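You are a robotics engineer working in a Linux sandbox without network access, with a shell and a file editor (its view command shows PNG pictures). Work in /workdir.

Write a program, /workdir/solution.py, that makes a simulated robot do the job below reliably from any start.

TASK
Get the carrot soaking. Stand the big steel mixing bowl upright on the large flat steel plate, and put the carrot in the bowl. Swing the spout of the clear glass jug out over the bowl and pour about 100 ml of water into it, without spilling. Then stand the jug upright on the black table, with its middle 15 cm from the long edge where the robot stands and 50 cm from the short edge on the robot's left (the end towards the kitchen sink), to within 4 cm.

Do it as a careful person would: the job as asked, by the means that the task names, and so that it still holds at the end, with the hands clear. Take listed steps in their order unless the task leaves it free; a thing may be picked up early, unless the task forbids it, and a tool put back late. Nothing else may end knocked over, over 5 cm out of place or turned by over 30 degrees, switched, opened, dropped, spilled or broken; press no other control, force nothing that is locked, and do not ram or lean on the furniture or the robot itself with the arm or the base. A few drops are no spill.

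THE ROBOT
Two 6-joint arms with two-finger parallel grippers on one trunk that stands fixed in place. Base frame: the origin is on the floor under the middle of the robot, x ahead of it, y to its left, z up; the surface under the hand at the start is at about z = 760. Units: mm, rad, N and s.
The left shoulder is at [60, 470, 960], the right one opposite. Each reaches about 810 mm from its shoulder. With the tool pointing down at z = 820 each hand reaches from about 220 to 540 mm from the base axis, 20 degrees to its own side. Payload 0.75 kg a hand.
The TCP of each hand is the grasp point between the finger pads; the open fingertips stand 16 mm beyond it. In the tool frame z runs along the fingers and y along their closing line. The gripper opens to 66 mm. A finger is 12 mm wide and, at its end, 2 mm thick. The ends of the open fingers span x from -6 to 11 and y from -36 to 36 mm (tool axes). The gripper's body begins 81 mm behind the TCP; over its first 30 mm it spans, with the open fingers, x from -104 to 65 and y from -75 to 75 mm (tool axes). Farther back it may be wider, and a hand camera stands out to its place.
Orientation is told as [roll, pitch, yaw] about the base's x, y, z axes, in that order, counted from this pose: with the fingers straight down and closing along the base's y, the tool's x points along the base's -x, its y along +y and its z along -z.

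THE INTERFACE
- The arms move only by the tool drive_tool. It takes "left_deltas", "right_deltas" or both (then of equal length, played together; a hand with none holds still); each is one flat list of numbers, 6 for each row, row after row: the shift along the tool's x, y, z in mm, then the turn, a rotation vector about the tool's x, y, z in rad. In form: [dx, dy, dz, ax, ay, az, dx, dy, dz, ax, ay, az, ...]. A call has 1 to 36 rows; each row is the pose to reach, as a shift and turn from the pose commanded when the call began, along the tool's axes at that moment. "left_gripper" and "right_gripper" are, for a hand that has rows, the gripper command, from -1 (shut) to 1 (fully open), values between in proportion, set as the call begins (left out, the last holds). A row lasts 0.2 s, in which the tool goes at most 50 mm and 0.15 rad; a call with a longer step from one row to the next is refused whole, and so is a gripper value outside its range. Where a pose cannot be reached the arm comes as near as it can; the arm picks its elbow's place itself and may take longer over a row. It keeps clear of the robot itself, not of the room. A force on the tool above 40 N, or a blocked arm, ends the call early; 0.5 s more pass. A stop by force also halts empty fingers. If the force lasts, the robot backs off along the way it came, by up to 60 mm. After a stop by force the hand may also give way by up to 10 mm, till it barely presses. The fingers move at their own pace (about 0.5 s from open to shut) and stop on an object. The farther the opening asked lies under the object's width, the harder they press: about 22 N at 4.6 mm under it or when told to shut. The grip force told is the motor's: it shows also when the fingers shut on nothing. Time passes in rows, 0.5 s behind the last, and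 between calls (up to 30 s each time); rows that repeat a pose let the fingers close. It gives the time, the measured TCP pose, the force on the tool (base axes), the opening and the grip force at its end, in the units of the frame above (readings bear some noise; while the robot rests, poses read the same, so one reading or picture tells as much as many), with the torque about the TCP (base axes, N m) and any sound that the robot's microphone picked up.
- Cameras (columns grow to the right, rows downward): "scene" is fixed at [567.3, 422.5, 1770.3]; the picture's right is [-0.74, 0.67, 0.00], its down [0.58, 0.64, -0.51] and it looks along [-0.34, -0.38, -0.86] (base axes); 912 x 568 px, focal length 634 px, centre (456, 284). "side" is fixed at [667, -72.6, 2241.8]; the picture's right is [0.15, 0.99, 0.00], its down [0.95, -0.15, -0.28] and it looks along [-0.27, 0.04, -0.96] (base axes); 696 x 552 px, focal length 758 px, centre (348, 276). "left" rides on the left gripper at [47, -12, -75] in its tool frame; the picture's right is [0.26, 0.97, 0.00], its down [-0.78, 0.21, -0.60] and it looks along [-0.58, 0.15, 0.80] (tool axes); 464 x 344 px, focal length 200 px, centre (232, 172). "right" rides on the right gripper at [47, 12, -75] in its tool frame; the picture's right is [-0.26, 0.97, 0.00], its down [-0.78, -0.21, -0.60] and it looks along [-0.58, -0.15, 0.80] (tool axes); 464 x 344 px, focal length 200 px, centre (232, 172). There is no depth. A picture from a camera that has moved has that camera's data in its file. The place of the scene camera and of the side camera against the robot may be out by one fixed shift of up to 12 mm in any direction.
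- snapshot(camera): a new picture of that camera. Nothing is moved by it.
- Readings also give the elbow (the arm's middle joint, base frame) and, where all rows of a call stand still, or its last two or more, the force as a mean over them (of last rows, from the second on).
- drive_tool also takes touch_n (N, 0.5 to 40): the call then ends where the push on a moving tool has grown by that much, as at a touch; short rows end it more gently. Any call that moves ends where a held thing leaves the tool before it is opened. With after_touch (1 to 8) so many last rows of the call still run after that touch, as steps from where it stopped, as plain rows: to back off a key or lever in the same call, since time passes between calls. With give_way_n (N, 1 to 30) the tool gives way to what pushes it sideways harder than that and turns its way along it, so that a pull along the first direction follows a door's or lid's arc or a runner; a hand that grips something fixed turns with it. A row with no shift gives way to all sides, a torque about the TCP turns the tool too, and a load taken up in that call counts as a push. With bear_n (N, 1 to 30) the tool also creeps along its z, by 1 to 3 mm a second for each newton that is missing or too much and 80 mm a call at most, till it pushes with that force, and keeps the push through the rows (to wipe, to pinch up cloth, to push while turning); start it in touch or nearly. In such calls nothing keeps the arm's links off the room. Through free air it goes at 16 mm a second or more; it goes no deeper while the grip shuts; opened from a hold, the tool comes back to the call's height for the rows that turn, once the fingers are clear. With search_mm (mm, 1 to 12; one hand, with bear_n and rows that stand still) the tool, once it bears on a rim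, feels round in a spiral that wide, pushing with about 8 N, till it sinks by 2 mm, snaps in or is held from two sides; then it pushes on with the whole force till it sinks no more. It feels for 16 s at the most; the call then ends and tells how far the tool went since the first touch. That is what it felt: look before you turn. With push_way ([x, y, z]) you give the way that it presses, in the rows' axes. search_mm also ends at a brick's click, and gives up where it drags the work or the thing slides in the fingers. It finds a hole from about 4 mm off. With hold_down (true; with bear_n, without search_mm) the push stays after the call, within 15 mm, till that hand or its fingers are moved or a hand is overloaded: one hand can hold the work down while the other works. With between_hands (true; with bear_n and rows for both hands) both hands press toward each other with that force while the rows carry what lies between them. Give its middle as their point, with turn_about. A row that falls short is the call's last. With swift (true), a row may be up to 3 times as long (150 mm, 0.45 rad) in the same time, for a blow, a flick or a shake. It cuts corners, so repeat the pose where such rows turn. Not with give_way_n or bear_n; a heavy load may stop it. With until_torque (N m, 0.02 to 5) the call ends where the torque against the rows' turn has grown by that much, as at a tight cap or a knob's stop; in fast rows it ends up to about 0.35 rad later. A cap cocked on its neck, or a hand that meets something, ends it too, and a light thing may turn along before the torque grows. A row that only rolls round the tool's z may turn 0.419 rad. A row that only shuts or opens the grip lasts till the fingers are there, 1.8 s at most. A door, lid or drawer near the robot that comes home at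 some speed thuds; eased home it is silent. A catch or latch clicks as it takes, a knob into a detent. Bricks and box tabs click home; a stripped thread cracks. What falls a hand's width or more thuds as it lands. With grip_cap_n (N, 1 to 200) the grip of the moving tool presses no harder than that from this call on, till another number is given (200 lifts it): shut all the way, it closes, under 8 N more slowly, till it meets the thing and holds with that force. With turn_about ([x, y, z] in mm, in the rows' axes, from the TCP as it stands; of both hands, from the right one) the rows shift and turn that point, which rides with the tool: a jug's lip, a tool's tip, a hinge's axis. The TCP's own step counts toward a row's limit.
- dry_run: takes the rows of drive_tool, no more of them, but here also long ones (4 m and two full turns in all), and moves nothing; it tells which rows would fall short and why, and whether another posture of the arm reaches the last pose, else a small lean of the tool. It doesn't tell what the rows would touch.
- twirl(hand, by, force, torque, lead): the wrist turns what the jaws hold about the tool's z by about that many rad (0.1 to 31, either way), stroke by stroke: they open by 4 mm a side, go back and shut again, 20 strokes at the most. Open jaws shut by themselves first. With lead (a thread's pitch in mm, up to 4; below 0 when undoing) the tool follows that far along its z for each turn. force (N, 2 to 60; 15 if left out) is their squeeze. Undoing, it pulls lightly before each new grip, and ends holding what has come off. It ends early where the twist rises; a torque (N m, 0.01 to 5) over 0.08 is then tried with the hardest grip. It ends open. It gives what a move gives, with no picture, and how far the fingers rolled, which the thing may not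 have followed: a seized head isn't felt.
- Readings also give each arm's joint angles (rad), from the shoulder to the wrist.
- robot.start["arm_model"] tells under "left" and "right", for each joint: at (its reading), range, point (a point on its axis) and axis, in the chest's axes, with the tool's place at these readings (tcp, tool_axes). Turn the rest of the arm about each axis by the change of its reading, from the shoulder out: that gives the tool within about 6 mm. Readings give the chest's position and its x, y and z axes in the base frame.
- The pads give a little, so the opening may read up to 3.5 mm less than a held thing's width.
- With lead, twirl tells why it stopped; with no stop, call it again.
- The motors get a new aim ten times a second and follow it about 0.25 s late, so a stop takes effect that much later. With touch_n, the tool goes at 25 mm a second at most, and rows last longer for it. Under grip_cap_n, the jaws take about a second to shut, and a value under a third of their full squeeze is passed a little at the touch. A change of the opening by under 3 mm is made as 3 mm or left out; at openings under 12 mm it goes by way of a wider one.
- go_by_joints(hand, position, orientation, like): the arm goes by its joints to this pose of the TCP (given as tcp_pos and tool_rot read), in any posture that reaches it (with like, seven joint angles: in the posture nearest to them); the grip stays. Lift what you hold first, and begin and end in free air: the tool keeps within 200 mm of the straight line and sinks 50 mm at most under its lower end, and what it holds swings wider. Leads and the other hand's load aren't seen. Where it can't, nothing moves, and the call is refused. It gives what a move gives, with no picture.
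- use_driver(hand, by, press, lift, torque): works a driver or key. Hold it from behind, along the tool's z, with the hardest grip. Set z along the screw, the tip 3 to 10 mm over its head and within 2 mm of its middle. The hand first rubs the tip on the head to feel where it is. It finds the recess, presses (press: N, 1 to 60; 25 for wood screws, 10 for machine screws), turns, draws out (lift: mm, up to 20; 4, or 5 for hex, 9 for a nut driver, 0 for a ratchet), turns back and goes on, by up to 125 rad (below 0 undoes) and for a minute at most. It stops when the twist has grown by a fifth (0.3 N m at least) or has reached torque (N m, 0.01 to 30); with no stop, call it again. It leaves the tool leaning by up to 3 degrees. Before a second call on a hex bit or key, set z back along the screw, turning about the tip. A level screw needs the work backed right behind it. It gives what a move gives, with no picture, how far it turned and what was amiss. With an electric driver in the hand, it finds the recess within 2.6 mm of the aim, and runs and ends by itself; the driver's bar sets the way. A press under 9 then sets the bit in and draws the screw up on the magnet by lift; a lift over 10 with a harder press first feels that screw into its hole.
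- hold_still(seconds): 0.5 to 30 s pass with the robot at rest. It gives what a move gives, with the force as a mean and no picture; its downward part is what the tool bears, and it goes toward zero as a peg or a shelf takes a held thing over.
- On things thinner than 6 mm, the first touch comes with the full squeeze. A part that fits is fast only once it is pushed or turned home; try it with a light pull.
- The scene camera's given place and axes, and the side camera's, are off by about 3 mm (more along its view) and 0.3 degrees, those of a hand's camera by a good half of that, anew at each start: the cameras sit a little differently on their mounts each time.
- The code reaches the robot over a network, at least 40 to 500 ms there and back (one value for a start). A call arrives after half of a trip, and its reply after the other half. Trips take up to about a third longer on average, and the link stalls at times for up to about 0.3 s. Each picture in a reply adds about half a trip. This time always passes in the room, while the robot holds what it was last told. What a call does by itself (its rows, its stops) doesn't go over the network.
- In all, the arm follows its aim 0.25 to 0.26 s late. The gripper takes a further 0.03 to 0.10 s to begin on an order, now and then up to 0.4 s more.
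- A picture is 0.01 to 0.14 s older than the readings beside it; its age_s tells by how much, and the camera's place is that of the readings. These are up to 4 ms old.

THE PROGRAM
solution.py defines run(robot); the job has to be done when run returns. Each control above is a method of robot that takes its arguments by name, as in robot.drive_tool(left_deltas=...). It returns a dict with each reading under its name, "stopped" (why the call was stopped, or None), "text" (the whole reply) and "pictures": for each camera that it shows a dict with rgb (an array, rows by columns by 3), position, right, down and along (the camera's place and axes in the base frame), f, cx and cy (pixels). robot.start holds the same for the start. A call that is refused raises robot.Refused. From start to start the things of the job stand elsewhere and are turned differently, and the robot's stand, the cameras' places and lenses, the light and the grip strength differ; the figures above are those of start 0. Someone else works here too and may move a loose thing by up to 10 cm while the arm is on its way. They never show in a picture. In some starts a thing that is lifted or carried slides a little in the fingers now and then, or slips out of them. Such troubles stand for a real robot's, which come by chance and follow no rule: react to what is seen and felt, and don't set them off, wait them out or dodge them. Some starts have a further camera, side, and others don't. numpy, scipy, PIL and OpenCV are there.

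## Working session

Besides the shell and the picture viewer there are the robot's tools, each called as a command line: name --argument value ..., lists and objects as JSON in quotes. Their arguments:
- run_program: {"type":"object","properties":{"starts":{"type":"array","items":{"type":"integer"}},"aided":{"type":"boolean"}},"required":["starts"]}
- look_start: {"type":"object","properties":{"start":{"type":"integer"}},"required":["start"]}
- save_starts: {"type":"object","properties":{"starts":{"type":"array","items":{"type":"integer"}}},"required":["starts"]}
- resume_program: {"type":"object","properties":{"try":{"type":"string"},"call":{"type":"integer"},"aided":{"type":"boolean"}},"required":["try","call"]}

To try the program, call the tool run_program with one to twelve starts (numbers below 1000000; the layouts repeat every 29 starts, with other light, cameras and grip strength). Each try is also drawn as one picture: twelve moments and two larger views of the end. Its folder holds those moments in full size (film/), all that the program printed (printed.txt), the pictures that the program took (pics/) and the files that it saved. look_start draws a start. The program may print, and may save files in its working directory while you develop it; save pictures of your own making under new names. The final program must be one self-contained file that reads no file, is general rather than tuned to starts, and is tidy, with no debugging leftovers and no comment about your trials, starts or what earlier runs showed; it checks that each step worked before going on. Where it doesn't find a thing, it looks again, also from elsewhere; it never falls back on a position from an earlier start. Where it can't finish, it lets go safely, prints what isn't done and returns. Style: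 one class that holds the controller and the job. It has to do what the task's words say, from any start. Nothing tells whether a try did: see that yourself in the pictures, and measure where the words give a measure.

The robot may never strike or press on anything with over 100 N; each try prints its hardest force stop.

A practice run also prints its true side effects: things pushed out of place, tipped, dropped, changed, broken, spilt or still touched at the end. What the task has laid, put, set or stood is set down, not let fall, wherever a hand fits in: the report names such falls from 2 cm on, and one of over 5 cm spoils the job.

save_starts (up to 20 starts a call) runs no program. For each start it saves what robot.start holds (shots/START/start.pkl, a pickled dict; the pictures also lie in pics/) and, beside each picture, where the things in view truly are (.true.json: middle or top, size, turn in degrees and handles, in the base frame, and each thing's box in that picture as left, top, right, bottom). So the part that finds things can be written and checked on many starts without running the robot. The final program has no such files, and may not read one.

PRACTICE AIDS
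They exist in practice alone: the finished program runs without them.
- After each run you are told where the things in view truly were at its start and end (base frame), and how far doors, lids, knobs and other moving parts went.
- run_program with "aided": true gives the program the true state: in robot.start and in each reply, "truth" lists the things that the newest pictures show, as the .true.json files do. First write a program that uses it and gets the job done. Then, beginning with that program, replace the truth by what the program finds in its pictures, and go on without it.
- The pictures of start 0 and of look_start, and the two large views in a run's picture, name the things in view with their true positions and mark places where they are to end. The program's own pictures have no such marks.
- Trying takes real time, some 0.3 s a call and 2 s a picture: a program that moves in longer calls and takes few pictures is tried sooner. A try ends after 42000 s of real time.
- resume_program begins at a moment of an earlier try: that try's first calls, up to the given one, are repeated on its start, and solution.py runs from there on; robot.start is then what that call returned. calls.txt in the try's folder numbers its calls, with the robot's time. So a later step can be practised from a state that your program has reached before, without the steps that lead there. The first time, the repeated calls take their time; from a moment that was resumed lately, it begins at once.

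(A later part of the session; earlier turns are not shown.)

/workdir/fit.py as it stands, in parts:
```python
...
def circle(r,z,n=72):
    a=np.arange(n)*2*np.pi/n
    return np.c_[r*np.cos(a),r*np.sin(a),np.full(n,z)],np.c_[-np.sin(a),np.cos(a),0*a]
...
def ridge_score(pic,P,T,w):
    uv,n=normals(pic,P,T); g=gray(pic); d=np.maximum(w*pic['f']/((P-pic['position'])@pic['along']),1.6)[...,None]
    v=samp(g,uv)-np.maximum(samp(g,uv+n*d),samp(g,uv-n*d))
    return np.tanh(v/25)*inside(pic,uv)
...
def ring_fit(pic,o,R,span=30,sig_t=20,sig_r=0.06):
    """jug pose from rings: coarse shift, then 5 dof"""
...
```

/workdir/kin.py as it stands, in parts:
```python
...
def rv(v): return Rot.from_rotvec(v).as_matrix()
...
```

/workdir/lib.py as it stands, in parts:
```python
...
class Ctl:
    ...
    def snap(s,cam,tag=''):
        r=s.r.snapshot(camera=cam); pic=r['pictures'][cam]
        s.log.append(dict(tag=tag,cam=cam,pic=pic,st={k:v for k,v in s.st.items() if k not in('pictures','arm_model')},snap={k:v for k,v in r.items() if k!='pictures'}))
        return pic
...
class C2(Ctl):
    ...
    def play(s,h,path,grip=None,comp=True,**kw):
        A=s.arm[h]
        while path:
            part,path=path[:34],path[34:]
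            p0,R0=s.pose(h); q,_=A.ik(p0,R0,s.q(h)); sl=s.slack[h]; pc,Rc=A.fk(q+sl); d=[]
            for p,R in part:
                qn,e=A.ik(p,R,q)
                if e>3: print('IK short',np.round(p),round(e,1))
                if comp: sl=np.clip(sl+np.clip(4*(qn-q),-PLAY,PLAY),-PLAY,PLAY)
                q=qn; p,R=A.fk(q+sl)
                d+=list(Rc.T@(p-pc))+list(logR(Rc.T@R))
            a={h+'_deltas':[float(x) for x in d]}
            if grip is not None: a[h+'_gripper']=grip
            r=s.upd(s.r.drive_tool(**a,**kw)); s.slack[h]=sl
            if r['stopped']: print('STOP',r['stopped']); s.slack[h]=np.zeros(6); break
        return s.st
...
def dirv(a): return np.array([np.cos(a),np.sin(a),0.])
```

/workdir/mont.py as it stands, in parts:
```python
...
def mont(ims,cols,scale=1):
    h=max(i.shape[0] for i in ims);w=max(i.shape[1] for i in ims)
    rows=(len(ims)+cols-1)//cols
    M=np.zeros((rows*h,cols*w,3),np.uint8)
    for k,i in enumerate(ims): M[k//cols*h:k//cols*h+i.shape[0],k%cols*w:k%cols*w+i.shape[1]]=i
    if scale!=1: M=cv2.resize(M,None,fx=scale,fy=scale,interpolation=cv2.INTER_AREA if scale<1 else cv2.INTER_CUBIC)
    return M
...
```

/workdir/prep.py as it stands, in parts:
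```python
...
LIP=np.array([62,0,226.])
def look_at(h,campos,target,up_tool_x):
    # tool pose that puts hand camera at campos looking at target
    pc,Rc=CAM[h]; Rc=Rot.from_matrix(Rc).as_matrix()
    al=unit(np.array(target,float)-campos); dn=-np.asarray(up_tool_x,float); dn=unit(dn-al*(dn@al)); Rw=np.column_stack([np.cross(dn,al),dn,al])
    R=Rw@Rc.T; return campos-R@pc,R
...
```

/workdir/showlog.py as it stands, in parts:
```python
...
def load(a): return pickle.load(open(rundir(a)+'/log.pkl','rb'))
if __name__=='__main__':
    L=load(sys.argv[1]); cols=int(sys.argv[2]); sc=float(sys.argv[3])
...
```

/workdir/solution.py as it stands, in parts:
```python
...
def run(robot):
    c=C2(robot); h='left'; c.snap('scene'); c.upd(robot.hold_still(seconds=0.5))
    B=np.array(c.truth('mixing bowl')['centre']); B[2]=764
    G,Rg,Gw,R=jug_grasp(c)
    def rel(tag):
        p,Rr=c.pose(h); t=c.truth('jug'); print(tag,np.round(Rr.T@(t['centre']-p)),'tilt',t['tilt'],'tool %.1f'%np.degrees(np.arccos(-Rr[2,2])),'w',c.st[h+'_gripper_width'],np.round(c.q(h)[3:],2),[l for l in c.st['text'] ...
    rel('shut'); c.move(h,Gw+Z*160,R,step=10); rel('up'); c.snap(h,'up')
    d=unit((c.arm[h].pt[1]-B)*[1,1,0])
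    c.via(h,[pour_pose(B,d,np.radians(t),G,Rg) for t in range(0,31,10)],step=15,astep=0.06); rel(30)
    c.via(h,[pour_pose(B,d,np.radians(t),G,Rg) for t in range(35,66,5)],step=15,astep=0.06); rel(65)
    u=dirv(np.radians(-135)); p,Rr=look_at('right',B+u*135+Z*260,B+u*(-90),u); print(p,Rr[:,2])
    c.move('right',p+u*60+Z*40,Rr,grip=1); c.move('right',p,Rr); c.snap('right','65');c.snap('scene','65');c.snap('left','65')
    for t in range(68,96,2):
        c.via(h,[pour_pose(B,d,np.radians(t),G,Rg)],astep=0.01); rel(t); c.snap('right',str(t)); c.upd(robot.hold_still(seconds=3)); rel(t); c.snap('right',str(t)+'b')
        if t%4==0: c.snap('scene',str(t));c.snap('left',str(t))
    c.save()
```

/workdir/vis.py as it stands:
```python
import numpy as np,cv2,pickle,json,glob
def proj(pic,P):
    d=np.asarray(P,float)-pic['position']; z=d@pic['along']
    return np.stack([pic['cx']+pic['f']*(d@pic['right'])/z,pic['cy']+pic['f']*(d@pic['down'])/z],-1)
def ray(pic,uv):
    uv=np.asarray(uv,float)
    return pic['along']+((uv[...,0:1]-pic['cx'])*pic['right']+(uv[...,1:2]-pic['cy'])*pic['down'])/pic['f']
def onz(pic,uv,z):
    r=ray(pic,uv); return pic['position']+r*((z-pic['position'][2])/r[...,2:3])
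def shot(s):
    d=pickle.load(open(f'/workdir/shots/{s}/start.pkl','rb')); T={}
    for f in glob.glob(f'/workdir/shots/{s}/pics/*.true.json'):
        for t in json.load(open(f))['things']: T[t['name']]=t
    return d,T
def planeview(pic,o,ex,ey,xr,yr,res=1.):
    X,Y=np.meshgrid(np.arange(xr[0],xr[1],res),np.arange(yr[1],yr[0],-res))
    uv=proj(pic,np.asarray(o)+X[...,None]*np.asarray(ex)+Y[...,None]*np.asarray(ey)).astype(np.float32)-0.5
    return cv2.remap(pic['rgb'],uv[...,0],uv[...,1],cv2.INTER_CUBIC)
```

View /workdir/runs/009_start0/film.png

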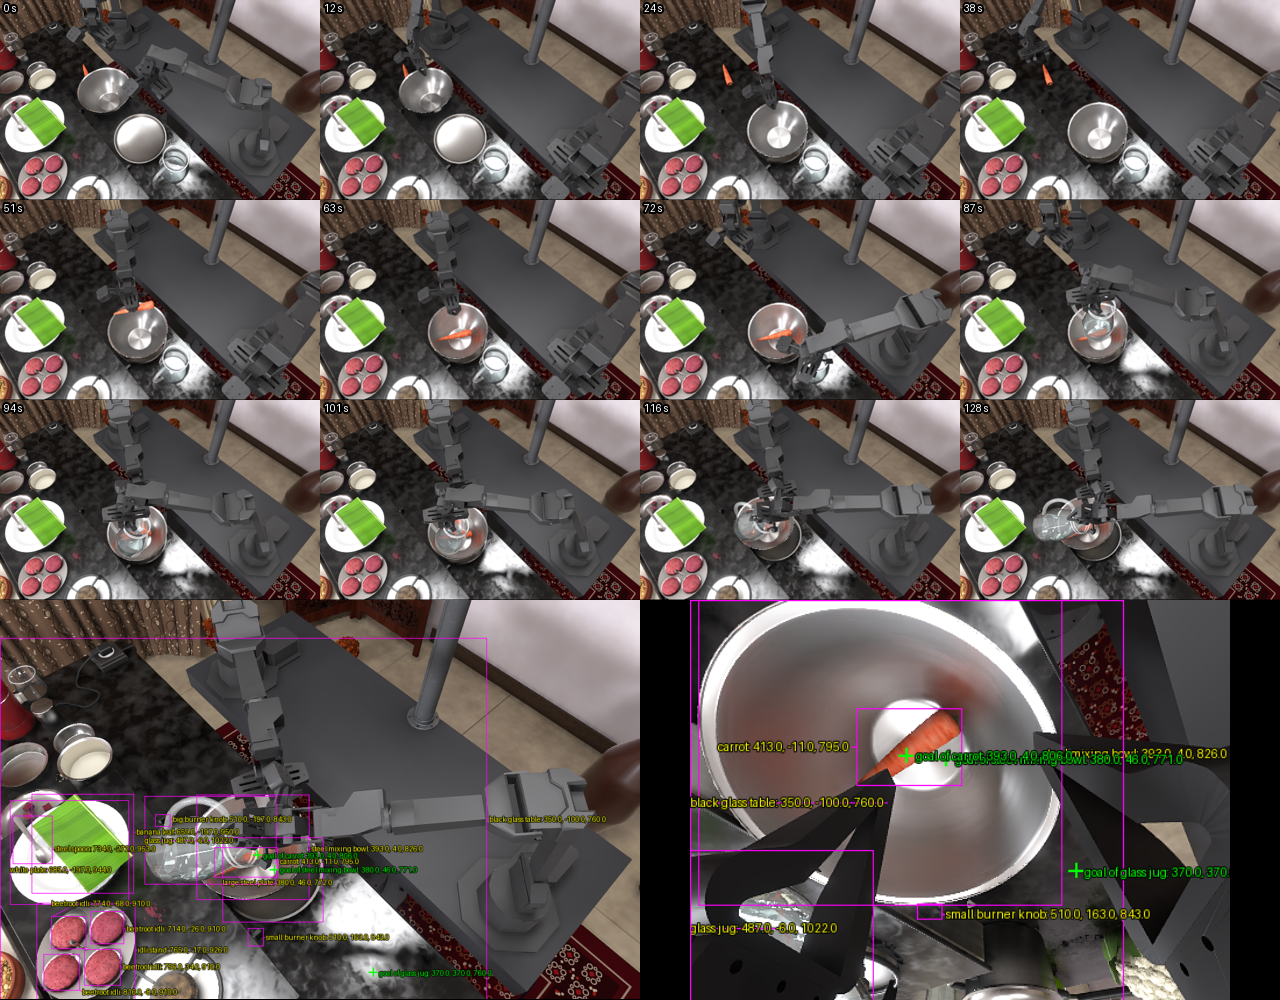

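```bash
cd /workdir; cat >> prep.py <<'E'
def pour_pose(B,d,th,G,Rg,zmin=925,off=0):
    def at(th):
        RJ=rv(np.cross(Z,d)*th)@np.column_stack([d,np.cross(Z,d),Z])
        low=min((RJ@(np.array(p)-LIP))[2] for p in[(50,0,0),(62,0,60),(62,0,226)])
        lip=B*[1,1,0]+Z*(zmin-low)+d*off
        return lip+RJ@(G-LIP),RJ@Rg
    p,R=at(th); t0=np.radians(72)
    if th<t0:
        p1,R1=at(t0); w=p1-200*R1[:,2]; p[:2]=(w+200*R[:,2])[:2]
    return p,R
E
sed -i "s/if r\['stopped'\]: print('STOP',r\['stopped'\]); s.slack\[h\]=np.zeros(6); break/if r['stopped']: print('STOP',r['stopped']); s.slack[h]=np.zeros(6); s.save(); raise SystemError/" lib.py
python3 - <<'E'
s=open('/workdir/solution.py').read()
s=s.replace("u=dirv(np.radians(-135)); p,Rr=look_at('right',B+u*135+Z*260,B+u*(-90),u)","u=dirv(np.radians(-138)); p,Rr=look_at('right',B+u*215+Z*260,B+u*(-150),u)")
s=s.replace("range(68,96,2)","range(68,100,2)")
open('/workdir/solution.py','w').write(s)
E
```

```text
(no output)
```

resume_program --try "runs/008_start0" --call 38 --aided true

```text
start 0: the program ran to its end; ended at 490 s after 133 calls; force stops 0; side effects: jug tipped; jug is still touched; picture: runs/010_start0/film.png
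truly, at the start (base frame, mm): steel mixing bowl middle [360.0, -200.0, 822.0], turned 90.0 degrees; large steel plate middle [370.0, 70.0, 772.0], turned 90.0 degrees; carrot middle [352.0, -434.0, 776.0], turned 73.0 degrees; glass jug middle [386.0, 285.0, 873.0], turned -180.0 degrees; black glass table top [350.0, -100.0, 760.0], turned 90.0 degrees; small burner knob middle [510.0, 163.0, 843.0], turned to 0.0 degrees (shut 0.0, open 160.0); big burner knob middle [510.0, -197.0, 843.0], turned to 0.0 degrees (shut 0.0, open 160.0); banana leaf middle [659.0, -197.0, 950.0], its own corners [[721.0, -299.0, 954.0], [702.0, -86.0, 955.0], [598.0, -95.0, 959.0], [616.0, -308.0, 958.0]], 100% lying open; white plate middle [685.0, -197.0, 944.0], turned 90.0 degrees
truly, at the end (base frame, mm): steel mixing bowl middle [374.0, 72.0, 826.0], turned 93.0 degrees; large steel plate middle [371.0, 73.0, 772.0], turned 90.0 degrees; carrot middle [390.0, 52.0, 795.0], turned 156.0 degrees; glass jug middle [431.0, -14.0, 1018.0], turned -170.0 degrees; black glass table top [350.0, -100.0, 760.0], turned 90.0 degrees; small burner knob middle [510.0, 163.0, 843.0], turned to 0.0 degrees (shut 0.0, open 160.0); big burner knob middle [510.0, -197.0, 843.0], turned to 0.0 degrees (shut 0.0, open 160.0); beetroot idli middle [714.0, -26.0, 910.0]; banana leaf middle [659.0, -197.0, 950.0], its own corners [[721.0, -299.0, 954.0], [702.0, -86.0, 955.0], [598.0, -95.0, 959.0], [616.0, -308.0, 958.0]], 100% lying open; beetroot idli middle [756.0, 34.0, 910.0]; white plate middle [685.0, -197.0, 944.0], turned 90.0 degrees; idli stand middle [765.0, -17.0, 926.0], turned 90.0 degrees; beetroot idli middle [774.0, -68.0, 910.0]; beetroot idli middle [816.0, -8.0, 910.0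]
truly, parts that move: small burner knob turns from 0 (shut) to 160 (open) degrees: 0 at the start, 0 to 0 on the way, 0 at the end; big burner knob turns from 0 (shut) to 160 (open) degrees: 0 at the start, 0 to 0 on the way, 0 at the end
11.   56. 1034.] 96.6
IK short [ 411.   56. 1034.] 98.6
IK short [ 411.   56. 1034.] 100.6
IK short [ 411.   56. 1034.] 102.6
IK short [ 411.   56. 1034.] 104.6
IK short [ 411.   56. 1034.] 106.6
IK short [ 411.   56. 1034.] 108.5
IK short [ 411.   56. 1034.] 110.5
IK short [ 411.   56. 1034.] 112.5
IK short [ 411.   57. 1034.] 114.5
IK short [ 411.   57. 1034.] 116.5
IK short [ 411.   57. 1034.] 118.5
IK short [ 411.   57. 1034.] 120.5
IK short [ 411.   57. 1034.] 122.5
IK short [ 411.   57. 1034.] 124.4
IK short [ 411.   57. 1034.] 126.4
IK short [ 411.   57. 1034.] 128.4
IK short [ 411.   57. 1034.] 130.4
IK short [ 411.   57. 1034.] 132.4
IK short [ 411.   57. 1034.] 134.4
IK short [ 411.   57. 1034.] 136.4
IK short [ 411.   57. 1034.] 138.3
IK short [ 411.   57. 1034.] 140.3
IK short [ 411.   57. 1034.] 142.3
IK short [ 411.   57. 1034.] 144.3
IK short [ 411.   57. 1034.] 146.3
IK short [ 411.   57. 1034.] 148.3
IK short [ 411.   57. 1034.] 150.3
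IK short [ 411.   57. 1034.] 152.2
IK short [ 411.   57. 1034.] 154.2
IK short [ 411.   57. 1034.] 156.2
IK short [ 411.   57. 1034.] 158.2
IK short [ 411.   57. 1034.] 160.2
IK short [ 411.   57. 1034.] 162.2
IK short [ 411.   58. 1034.] 164.2
IK short [ 411.   58. 1034.] 166.1
IK short [ 411.   58. 1034.] 168.1
IK short [ 411.   58. 1034.] 170.1
IK short [ 411.   58. 1034.] 172.1
IK short [ 411.   58. 1034.] 174.1
IK short [ 411.   58. 1034.] 176.1
IK short [ 411.   58. 1034.] 178.1
IK short [ 411.   58. 1034.] 180.0
IK short [ 411.   58. 1034.] 182.0
IK short [ 411.   58. 1034.] 184.0
IK short [ 411.   58. 1034.] 186.0
IK short [ 411.   58. 1035.] 188.0
IK short [ 411.   58. 1035.] 190.0
IK short [ 411.   58. 1035.] 191.9
IK short [ 411.   58. 1035.] 193.9
IK short [ 411.   58. 1035.] 195.9
IK short [ 411.   58. 1035.] 197.9
IK short [ 411.   58. 1035.] 199.9
IK short [ 411.   58. 1035.] 201.9
IK short [ 411.   58. 1035.] 203.8
IK short [ 411.   58. 1035.] 205.8
IK short [ 411.   58. 1035.] 207.8
IK short [ 411.   58. 1035.] 209.8
IK short [ 411.   58. 1035.] 211.8
IK short [ 411.   59. 1035.] 213.8
IK short [ 411.   59. 1035.] 215.7
IK short [ 411.   59. 1035.] 217.7
IK short [ 411.   59. 1035.] 219.7
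IK short [ 411.   59. 1035.] 221.7
IK short [ 411.   59. 1035.] 223.7
IK short [ 411.   59. 1035.] 225.7
IK short [ 411.   59. 1035.] 227.6
IK short [ 411.   59. 1035.] 229.6
98 [ 25. -27.  67.] tilt 68 tool 97.3 w 9.0 [ 3.06  0.96 -3.07] []
98 [ 25. -27.  67.] tilt 68 tool 97.3 w 9.0 [ 3.06  0.96 -3.07] []
```

```bash
cd /workdir; grep -v 'IK short' runs/010_start0/printed.txt | cut -c1-200 | uniq | head -50; grep -c 'IK short' runs/010_start0/printed.txt
```

```text
corr [ 1.68450174 -6.65112435  6.45808296] 0.7117968201637268
 err [-0.2  2.6 -0.5] [0.2 0.  0.1] F [2.7, -0.6, 6.7] w 33.0 0.1
{'centre': [386.0, 285.0, 873.0], 'yaw': -180.0, 'tilt': 0, 'foot_top_z': [760.0, 986.0]}
 err [ 0.4  1.8 -1. ] [ 0.1 -0.2  0.2] F [1.1, -1.0, 6.7] w 5.9 21.8
{'centre': [388.0, 287.0, 874.0], 'yaw': 176.0, 'tilt': 1, 'foot_top_z': [758.0, 989.0]}
shut [ -7. -21.  67.] tilt 1 tool 0.2 w 5.9 [-0.    1.2  -0.66] []
up [ -4. -16.  71.] tilt 6 tool 1.1 w 6.2 [ 0.    1.73 -0.66] []
30 [  0. -29.  70.] tilt 22 tool 28.4 w 4.4 [ 0.01  1.23 -1.17] []
65 [ -3. -32.  71.] tilt 58 tool 64.0 w 4.4 [ 0.23  0.19 -1.37] []
[265.37107218 -25.35227113 967.44288225] [ 0.22903194  0.20301896 -0.95201243]
68 [ -6. -33.  71.] tilt 62 tool 68.2 w 4.4 [ 0.61  0.09 -1.75] []
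68 [ -6. -32.  71.] tilt 62 tool 68.0 w 4.4 [ 0.62  0.09 -1.76] []
70 [ -9. -32.  72.] tilt 64 tool 69.8 w 4.4 [ 1.    0.04 -2.14] []
70 [ -8. -33.  72.] tilt 64 tool 69.7 w 4.6 [ 1.06  0.04 -2.19] []
72 [ -7. -27.  72.] tilt 66 tool 72.0 w 4.8 [ 2.4   0.09 -3.08] []
72 [ -5. -27.  72.] tilt 64 tool 71.8 w 4.8 [ 2.41  0.09 -3.09] []
74 [ 19. -26.  69.] tilt 49 tool 73.8 w 7.9 [ 2.76  0.16 -3.08] []
74 [ 20. -25.  69.] tilt 49 tool 73.7 w 7.9 [ 2.76  0.16 -3.08] []
76 [ 20. -26.  69.] tilt 50 tool 75.9 w 7.9 [ 2.9   0.23 -3.07] []
76 [ 20. -26.  69.] tilt 50 tool 75.7 w 7.9 [ 2.9   0.23 -3.07] []
78 [ 21. -25.  68.] tilt 51 tool 77.8 w 8.1 [ 2.96  0.3  -3.09] []
78 [ 21. -25.  69.] tilt 51 tool 77.6 w 8.1 [ 2.96  0.31 -3.09] []
80 [ 21. -25.  69.] tilt 53 tool 80.0 w 8.1 [ 2.97  0.38 -3.07] []
80 [ 21. -25.  68.] tilt 53 tool 79.8 w 8.1 [ 2.97  0.38 -3.07] []
82 [ 21. -26.  69.] tilt 54 tool 81.6 w 8.1 [ 2.99  0.45 -3.08] []
82 [ 22. -25.  69.] tilt 54 tool 81.3 w 8.1 [ 2.99  0.45 -3.08] []
84 [ 22. -26.  68.] tilt 57 tool 84.4 w 8.4 [ 3.02  0.53 -3.08] []
84 [ 22. -26.  68.] tilt 57 tool 84.3 w 8.4 [ 3.02  0.54 -3.08] []
86 [ 23. -26.  68.] tilt 58 tool 86.3 w 8.4 [ 3.05  0.6  -3.08] []
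86 [ 23. -26.  68.] tilt 58 tool 86.1 w 8.4 [ 3.04  0.61 -3.08] []
88 [ 23. -26.  68.] tilt 60 tool 88.1 w 8.6 [ 3.05  0.68 -3.08] []
88 [ 23. -26.  68.] tilt 60 tool 88.0 w 8.6 [ 3.05  0.68 -3.08] []
90 [ 24. -26.  68.] tilt 62 tool 90.3 w 8.6 [ 3.05  0.76 -3.08] []
90 [ 23. -25.  68.] tilt 62 tool 90.2 w 8.6 [ 3.05  0.76 -3.08] []
92 [ 24. -26.  68.] tilt 64 tool 92.4 w 8.8 [ 3.05  0.81 -3.08] []
94 [ 24. -26.  68.] tilt 65 tool 93.5 w 8.8 [ 3.06  0.85 -3.08] []
94 [ 25. -26.  68.] tilt 65 tool 93.8 w 8.8 [ 3.06  0.86 -3.08] []
96 [ 24. -26.  68.] tilt 66 tool 95.3 w 8.8 [ 3.06  0.91 -3.08] []
96 [ 24. -26.  67.] tilt 66 tool 95.4 w 8.8 [ 3.06  0.91 -3.08] []
98 [ 25. -27.  67.] tilt 68 tool 97.3 w 9.0 [ 3.06  0.96 -3.07] []
1323
```

```bash
cd /workdir; cat > t6.py <<'E'
from fit import *; from showlog import load; from mont import mont
L=load(3); ims=[]
o=np.array([359.6,285,760]); R=Rz(np.pi)
def unwarp(pic,o,R,sc=4,zr=(-10,240)):
    c=R.T@(pic['position']-o); D=np.hypot(c[0],c[1]); a0=np.arctan2(c[1],c[0])
    r,z=np.meshgrid(np.arange(-70,70,1/sc),np.arange(zr[1],zr[0],-1/sc)); a=a0+np.arccos(r/D)
    P=np.stack([r*np.cos(a),r*np.sin(a),z],-1)@R.T+o; uv=proj(pic,P).astype(np.float32)-0.5
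    im=cv2.remap((255*(pic['rgb']/255.)**0.7).astype(np.uint8),uv[...,0],uv[...,1],cv2.INTER_CUBIC)[:,:,::-1].copy()
    for x in (-60,-50,-40,40,50,60):
        for zz in range(0,240,10): cv2.circle(im,((x+70)*sc,(zr[1]-zz)*sc),1,(0,255,255),-1)
    for zz in range(0,240,20): cv2.putText(im,str(zz),(70*sc-10,(zr[1]-zz)*sc+4),0,0.4,(0,255,255))
    return im
if __name__=='__main__':
  for k in (1,2):
    pic=L[k]['pic']
    if k==1: o2,R2,s=ring_fit(pic,o,R)
    ims.append(unwarp(pic,o2,R2))
  d,T=shot(11); pic=d['pictures']['scene']; o2,R2,s=ring_fit(pic,o,R); ims.append(unwarp(pic,o2,R2))
  cv2.imwrite('v/m.png',mont(ims,3))
E
python3 t6.py
```

```text
(no output)
```

View /workdir/v/m.png

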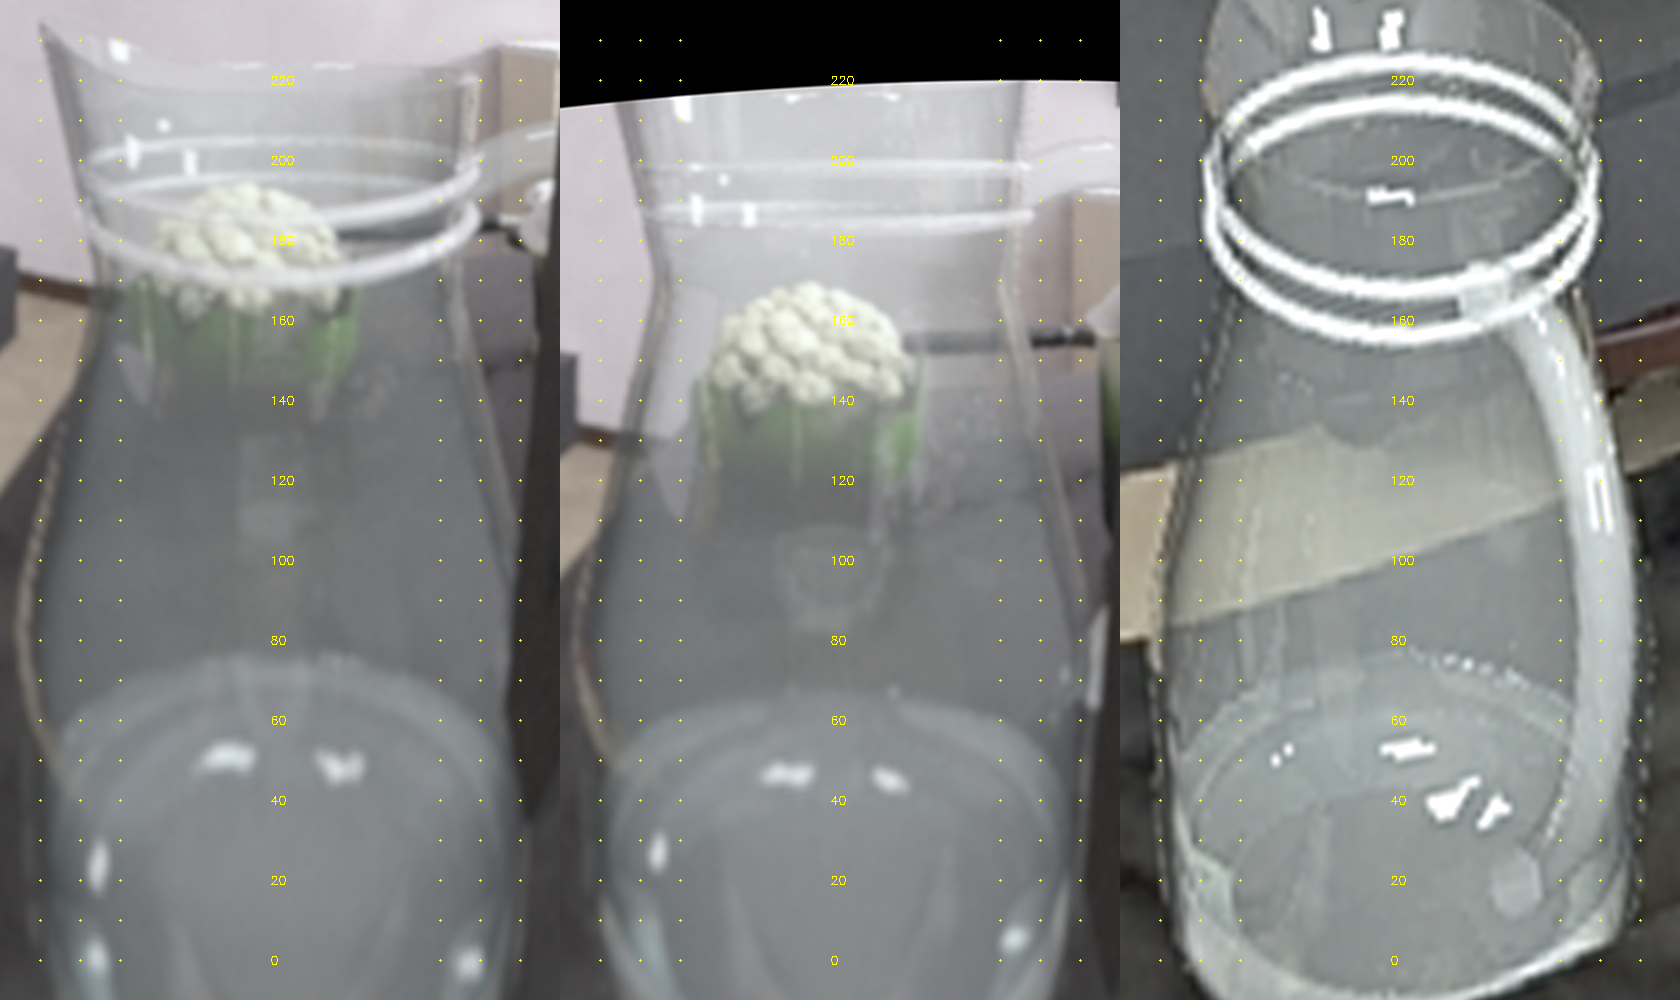

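```bash
cd /workdir && ls && cat kin.py && cat lib.py
```

```text
__pycache__
fit.py
kin.py
lib.py
mont.py
pics
prep.py
runs
shots
showlog.py
solution.py
start0
t1.py
t2.py
t3.py
t4.py
t5.py
t6.py
tbl.py
v
vis.py
import numpy as np
from scipy.spatial.transform import Rotation as Rot
DOWN=np.diag([-1.,1.,-1.])
def rv(v): return Rot.from_rotvec(v).as_matrix()
def Rz(a): return rv([0,0,a])
def Ry(a): return rv([0,a,0])
def Rx(a): return rv([a,0,0])
def logR(R): return Rot.from_matrix(R).as_rotvec()
def rpy2R(r): return Rot.from_euler('xyz',r).as_matrix()@DOWN
def R2rpy(R): return Rot.from_matrix(R@DOWN.T).as_euler('xyz')
def unit(v): v=np.asarray(v,float); return v/np.linalg.norm(v)
def frame(z,x):
    z=unit(z); x=np.asarray(x,float); x=unit(x-z*(x@z)); return np.column_stack([x,np.cross(z,x),z])
class Arm:
    def __init__(s,start,h):
        m=start['arm_model'][h]; c=np.array(start['chest position']); s.idx=[0,1,3,4,5,6]
        s.at=np.array(m['at'])[s.idx]; s.rng=np.array(m['range'])[s.idx]
        s.pt=np.array(m['point'])[s.idx]+c; s.ax=np.array(m['axis'])[s.idx]; s.ax/=np.linalg.norm(s.ax,axis=1)[:,None]
        s.tcp=np.array(m['tcp'])+c; s.R0=Rot.from_matrix(np.array(m['tool_axes']).T).as_matrix()
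    def fk(s,q,full=False):
        R=np.eye(3); t=np.zeros(3); P=[];A=[]
        for i in range(6):
            P.append(R@s.pt[i]+t);A.append(R@s.ax[i])
            r=rv(s.ax[i]*(q[i]-s.at[i])); t=t+R@(s.pt[i]-r@s.pt[i]); R=R@r
        if full: return R@s.tcp+t,R@s.R0,np.array(P),np.array(A)
        return R@s.tcp+t,R@s.R0
    def ik(s,p,R,q,n=60):
        q=np.array(q,float)
        for _ in range(n):
            p0,R0,P,A=s.fk(q,True)
            e=np.r_[p-p0,200*logR(R@R0.T)]
            if np.linalg.norm(e)<0.3: break
            J=np.vstack([np.cross(A,p0-P).T,200*A.T])
            dq=np.linalg.solve(J.T@J+30*np.eye(6),J.T@e); m=np.abs(dq).max()
            if m>0.4: dq*=0.4/m
            q=np.clip(q+dq,s.rng[:,0],s.rng[:,1])
        return q,np.linalg.norm(e)
import sys; sys.path.insert(0,'/workdir')
from kin import *
import pickle,json
class Ctl:
    def __init__(s,robot):
        s.r=robot; s.st=robot.start; s.log=[]
        try: s.arm={h:Arm(robot.start,h) for h in ('left','right')}
        except Exception as e: s.arm=None
        s.n=0
    def upd(s,r):
        s.st=r; return r
    def pose(s,h): return np.array(s.st[h+'_tcp_pos']),rpy2R(s.st[h+'_tool_rot'])
    def q(s,h): return np.array(s.st[h+'_joint angles'])[[0,1,3,4,5,6]]
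    def brief(s,h,tag=''):
        r=s.st; print(tag,'t',r['time_s'],h,r[h+'_tcp_pos'],r[h+'_tool_rot'],'F',r[h+'_force'],'T',r[h+'_wrist_torque'],'w',r[h+'_gripper_width'],r[h+'_grasp_force'],'q',np.round(s.q(h),3).tolist(),r['stopped'],{k:v for k,v in r.items() if 'sound' in k})
    def rows(s,h,poses,step=30,astep=0.1):
        p0,R0=s.pose(h); pc,Rc=p0,R0; out=[]
        for p,R in poses:
            w=logR(R@Rc.T); n=max(1,int(np.ceil(max(np.linalg.norm(p-pc)/step,np.linalg.norm(w)/astep))))
            for k in range(1,n+1): out.append((pc+(p-pc)*k/n,rv(w*k/n)@Rc))
            pc,Rc=p,R
        return out
    def play(s,h,path,grip=None,**kw):
        p0,R0=s.pose(h)
        while path:
            part,path=path[:36],path[36:]
            d=[]
            for p,R in part: d+=list(R0.T@(p-p0))+list(logR(R0.T@R))
            a={h+'_deltas':[float(x) for x in d]}
            if grip is not None: a[h+'_gripper']=grip
            r=s.upd(s.r.drive_tool(**a,**kw)); p0,R0=part[-1]
            if r['stopped']: print('STOP',r['stopped']); break
        return s.st
    def move(s,h,p,R=None,step=30,astep=0.1,grip=None,fix=0,**kw):
        if R is None: R=s.pose(h)[1]
        p=np.array(p,float)
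        s.play(h,s.rows(h,[(p,R)],step,astep),grip,**kw)
        for _ in range(fix):
            if s.st['stopped']: break
            p0,R0=s.pose(h)
            if np.linalg.norm(p-p0)<1.5 and np.linalg.norm(logR(R@R0.T))<0.01: break
            s.play(h,s.rows(h,[(p,R)],step,astep))
        return s.st
    def grip(s,h,g,n=5,**kw):
        return s.upd(s.r.drive_tool(**{h+'_deltas':[0.]*6*n,h+'_gripper':g},**kw))
    def joints(s,h,p,R,q=None):
        kw={}
        if q is not None: kw['like']=[float(x) for x in np.insert(q,2,0)]
        return s.upd(s.r.go_by_joints(hand=h,position=[float(x) for x in p],orientation=[float(x) for x in R2rpy(R)],**kw))
    def snap(s,cam,tag=''):
        r=s.r.snapshot(camera=cam); pic=r['pictures'][cam]
        s.log.append(dict(tag=tag,cam=cam,pic=pic,st={k:v for k,v in s.st.items() if k not in('pictures','arm_model')},snap={k:v for k,v in r.items() if k!='pictures'}))
        return pic
    def save(s,name='log.pkl'): pickle.dump(s.log,open(name,'wb'))
    def truth(s,name):
        for t in s.st['truth']['things'] if isinstance(s.st['truth'],dict) else s.st['truth']:
            if name in t['name']: return t
CAM={'left':(np.array([47,-12,-75.]),np.array([[0.26,0.97,0],[-0.78,0.21,-0.6],[-0.58,0.15,0.8]]).T),
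     'right':(np.array([47,12,-75.]),np.array([[-0.26,0.97,0],[-0.78,-0.21,-0.6],[-0.58,-0.15,0.8]]).T)}
def jugframe(t):
    a=np.radians(t['yaw']); ex=np.array([np.cos(a),np.sin(a),0]); o=np.array(t['centre'])+26.4*ex; o[2]=760
    return o,ex
def tr(c,name):
    t=c.truth(name); return None if t is None else {k:v for k,v in t.items() if k not in ('name','size')}
Z=np.array([0,0,1.])
def YZ(y,z): z=unit(z); y=np.asarray(y,float); y=unit(y-z*(y@z)); return np.column_stack([np.cross(y,z),y,z])
PLAY=np.array([0.004,0.013,0.009,0.004,0.0055,0.0045])
class C2(Ctl):
    def __init__(s,robot):
        import copy
        s.r=robot; s.st=robot.start; s.log=[]
        st=robot.start if 'arm_model' in robot.start else pickle.load(open('/workdir/shots/0/start.pkl','rb'))
        s.arm={h:Arm(st,h) for h in ('left','right')}
        s.slack={h:np.zeros(6) for h in s.arm}
    def play(s,h,path,grip=None,comp=True,**kw):
        A=s.arm[h]
        while path:
            part,path=path[:34],path[34:]
            p0,R0=s.pose(h); q,_=A.ik(p0,R0,s.q(h)); sl=s.slack[h]; pc,Rc=A.fk(q+sl); d=[]
            for p,R in part:
                qn,e=A.ik(p,R,q)
                if e>3: print('IK short',np.round(p),round(e,1))
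                if comp: sl=np.clip(sl+np.clip(4*(qn-q),-PLAY,PLAY),-PLAY,PLAY)
                q=qn; p,R=A.fk(q+sl)
                d+=list(Rc.T@(p-pc))+list(logR(Rc.T@R))
            a={h+'_deltas':[float(x) for x in d]}
            if grip is not None: a[h+'_gripper']=grip
            r=s.upd(s.r.drive_tool(**a,**kw)); s.slack[h]=sl
            if r['stopped']: print('STOP',r['stopped']); s.slack[h]=np.zeros(6); s.save(); raise SystemError
        return s.st
    def via(s,h,poses,step=25,astep=0.1,grip=None,**kw):
        return s.play(h,s.rows(h,[(np.array(p,float),R) for p,R in poses],step,astep),grip,**kw)
    def err(s,h,p,R,tag=''):
        p0,R0=s.pose(h); print(tag,'err',np.round(p0-p,1),np.round(np.degrees(logR(R0@R.T)),1),'F',s.st[h+'_force'],'w',s.st[h+'_gripper_width'],s.st[h+'_grasp_force'])
def dirv(a): return np.array([np.cos(a),np.sin(a),0.])
```

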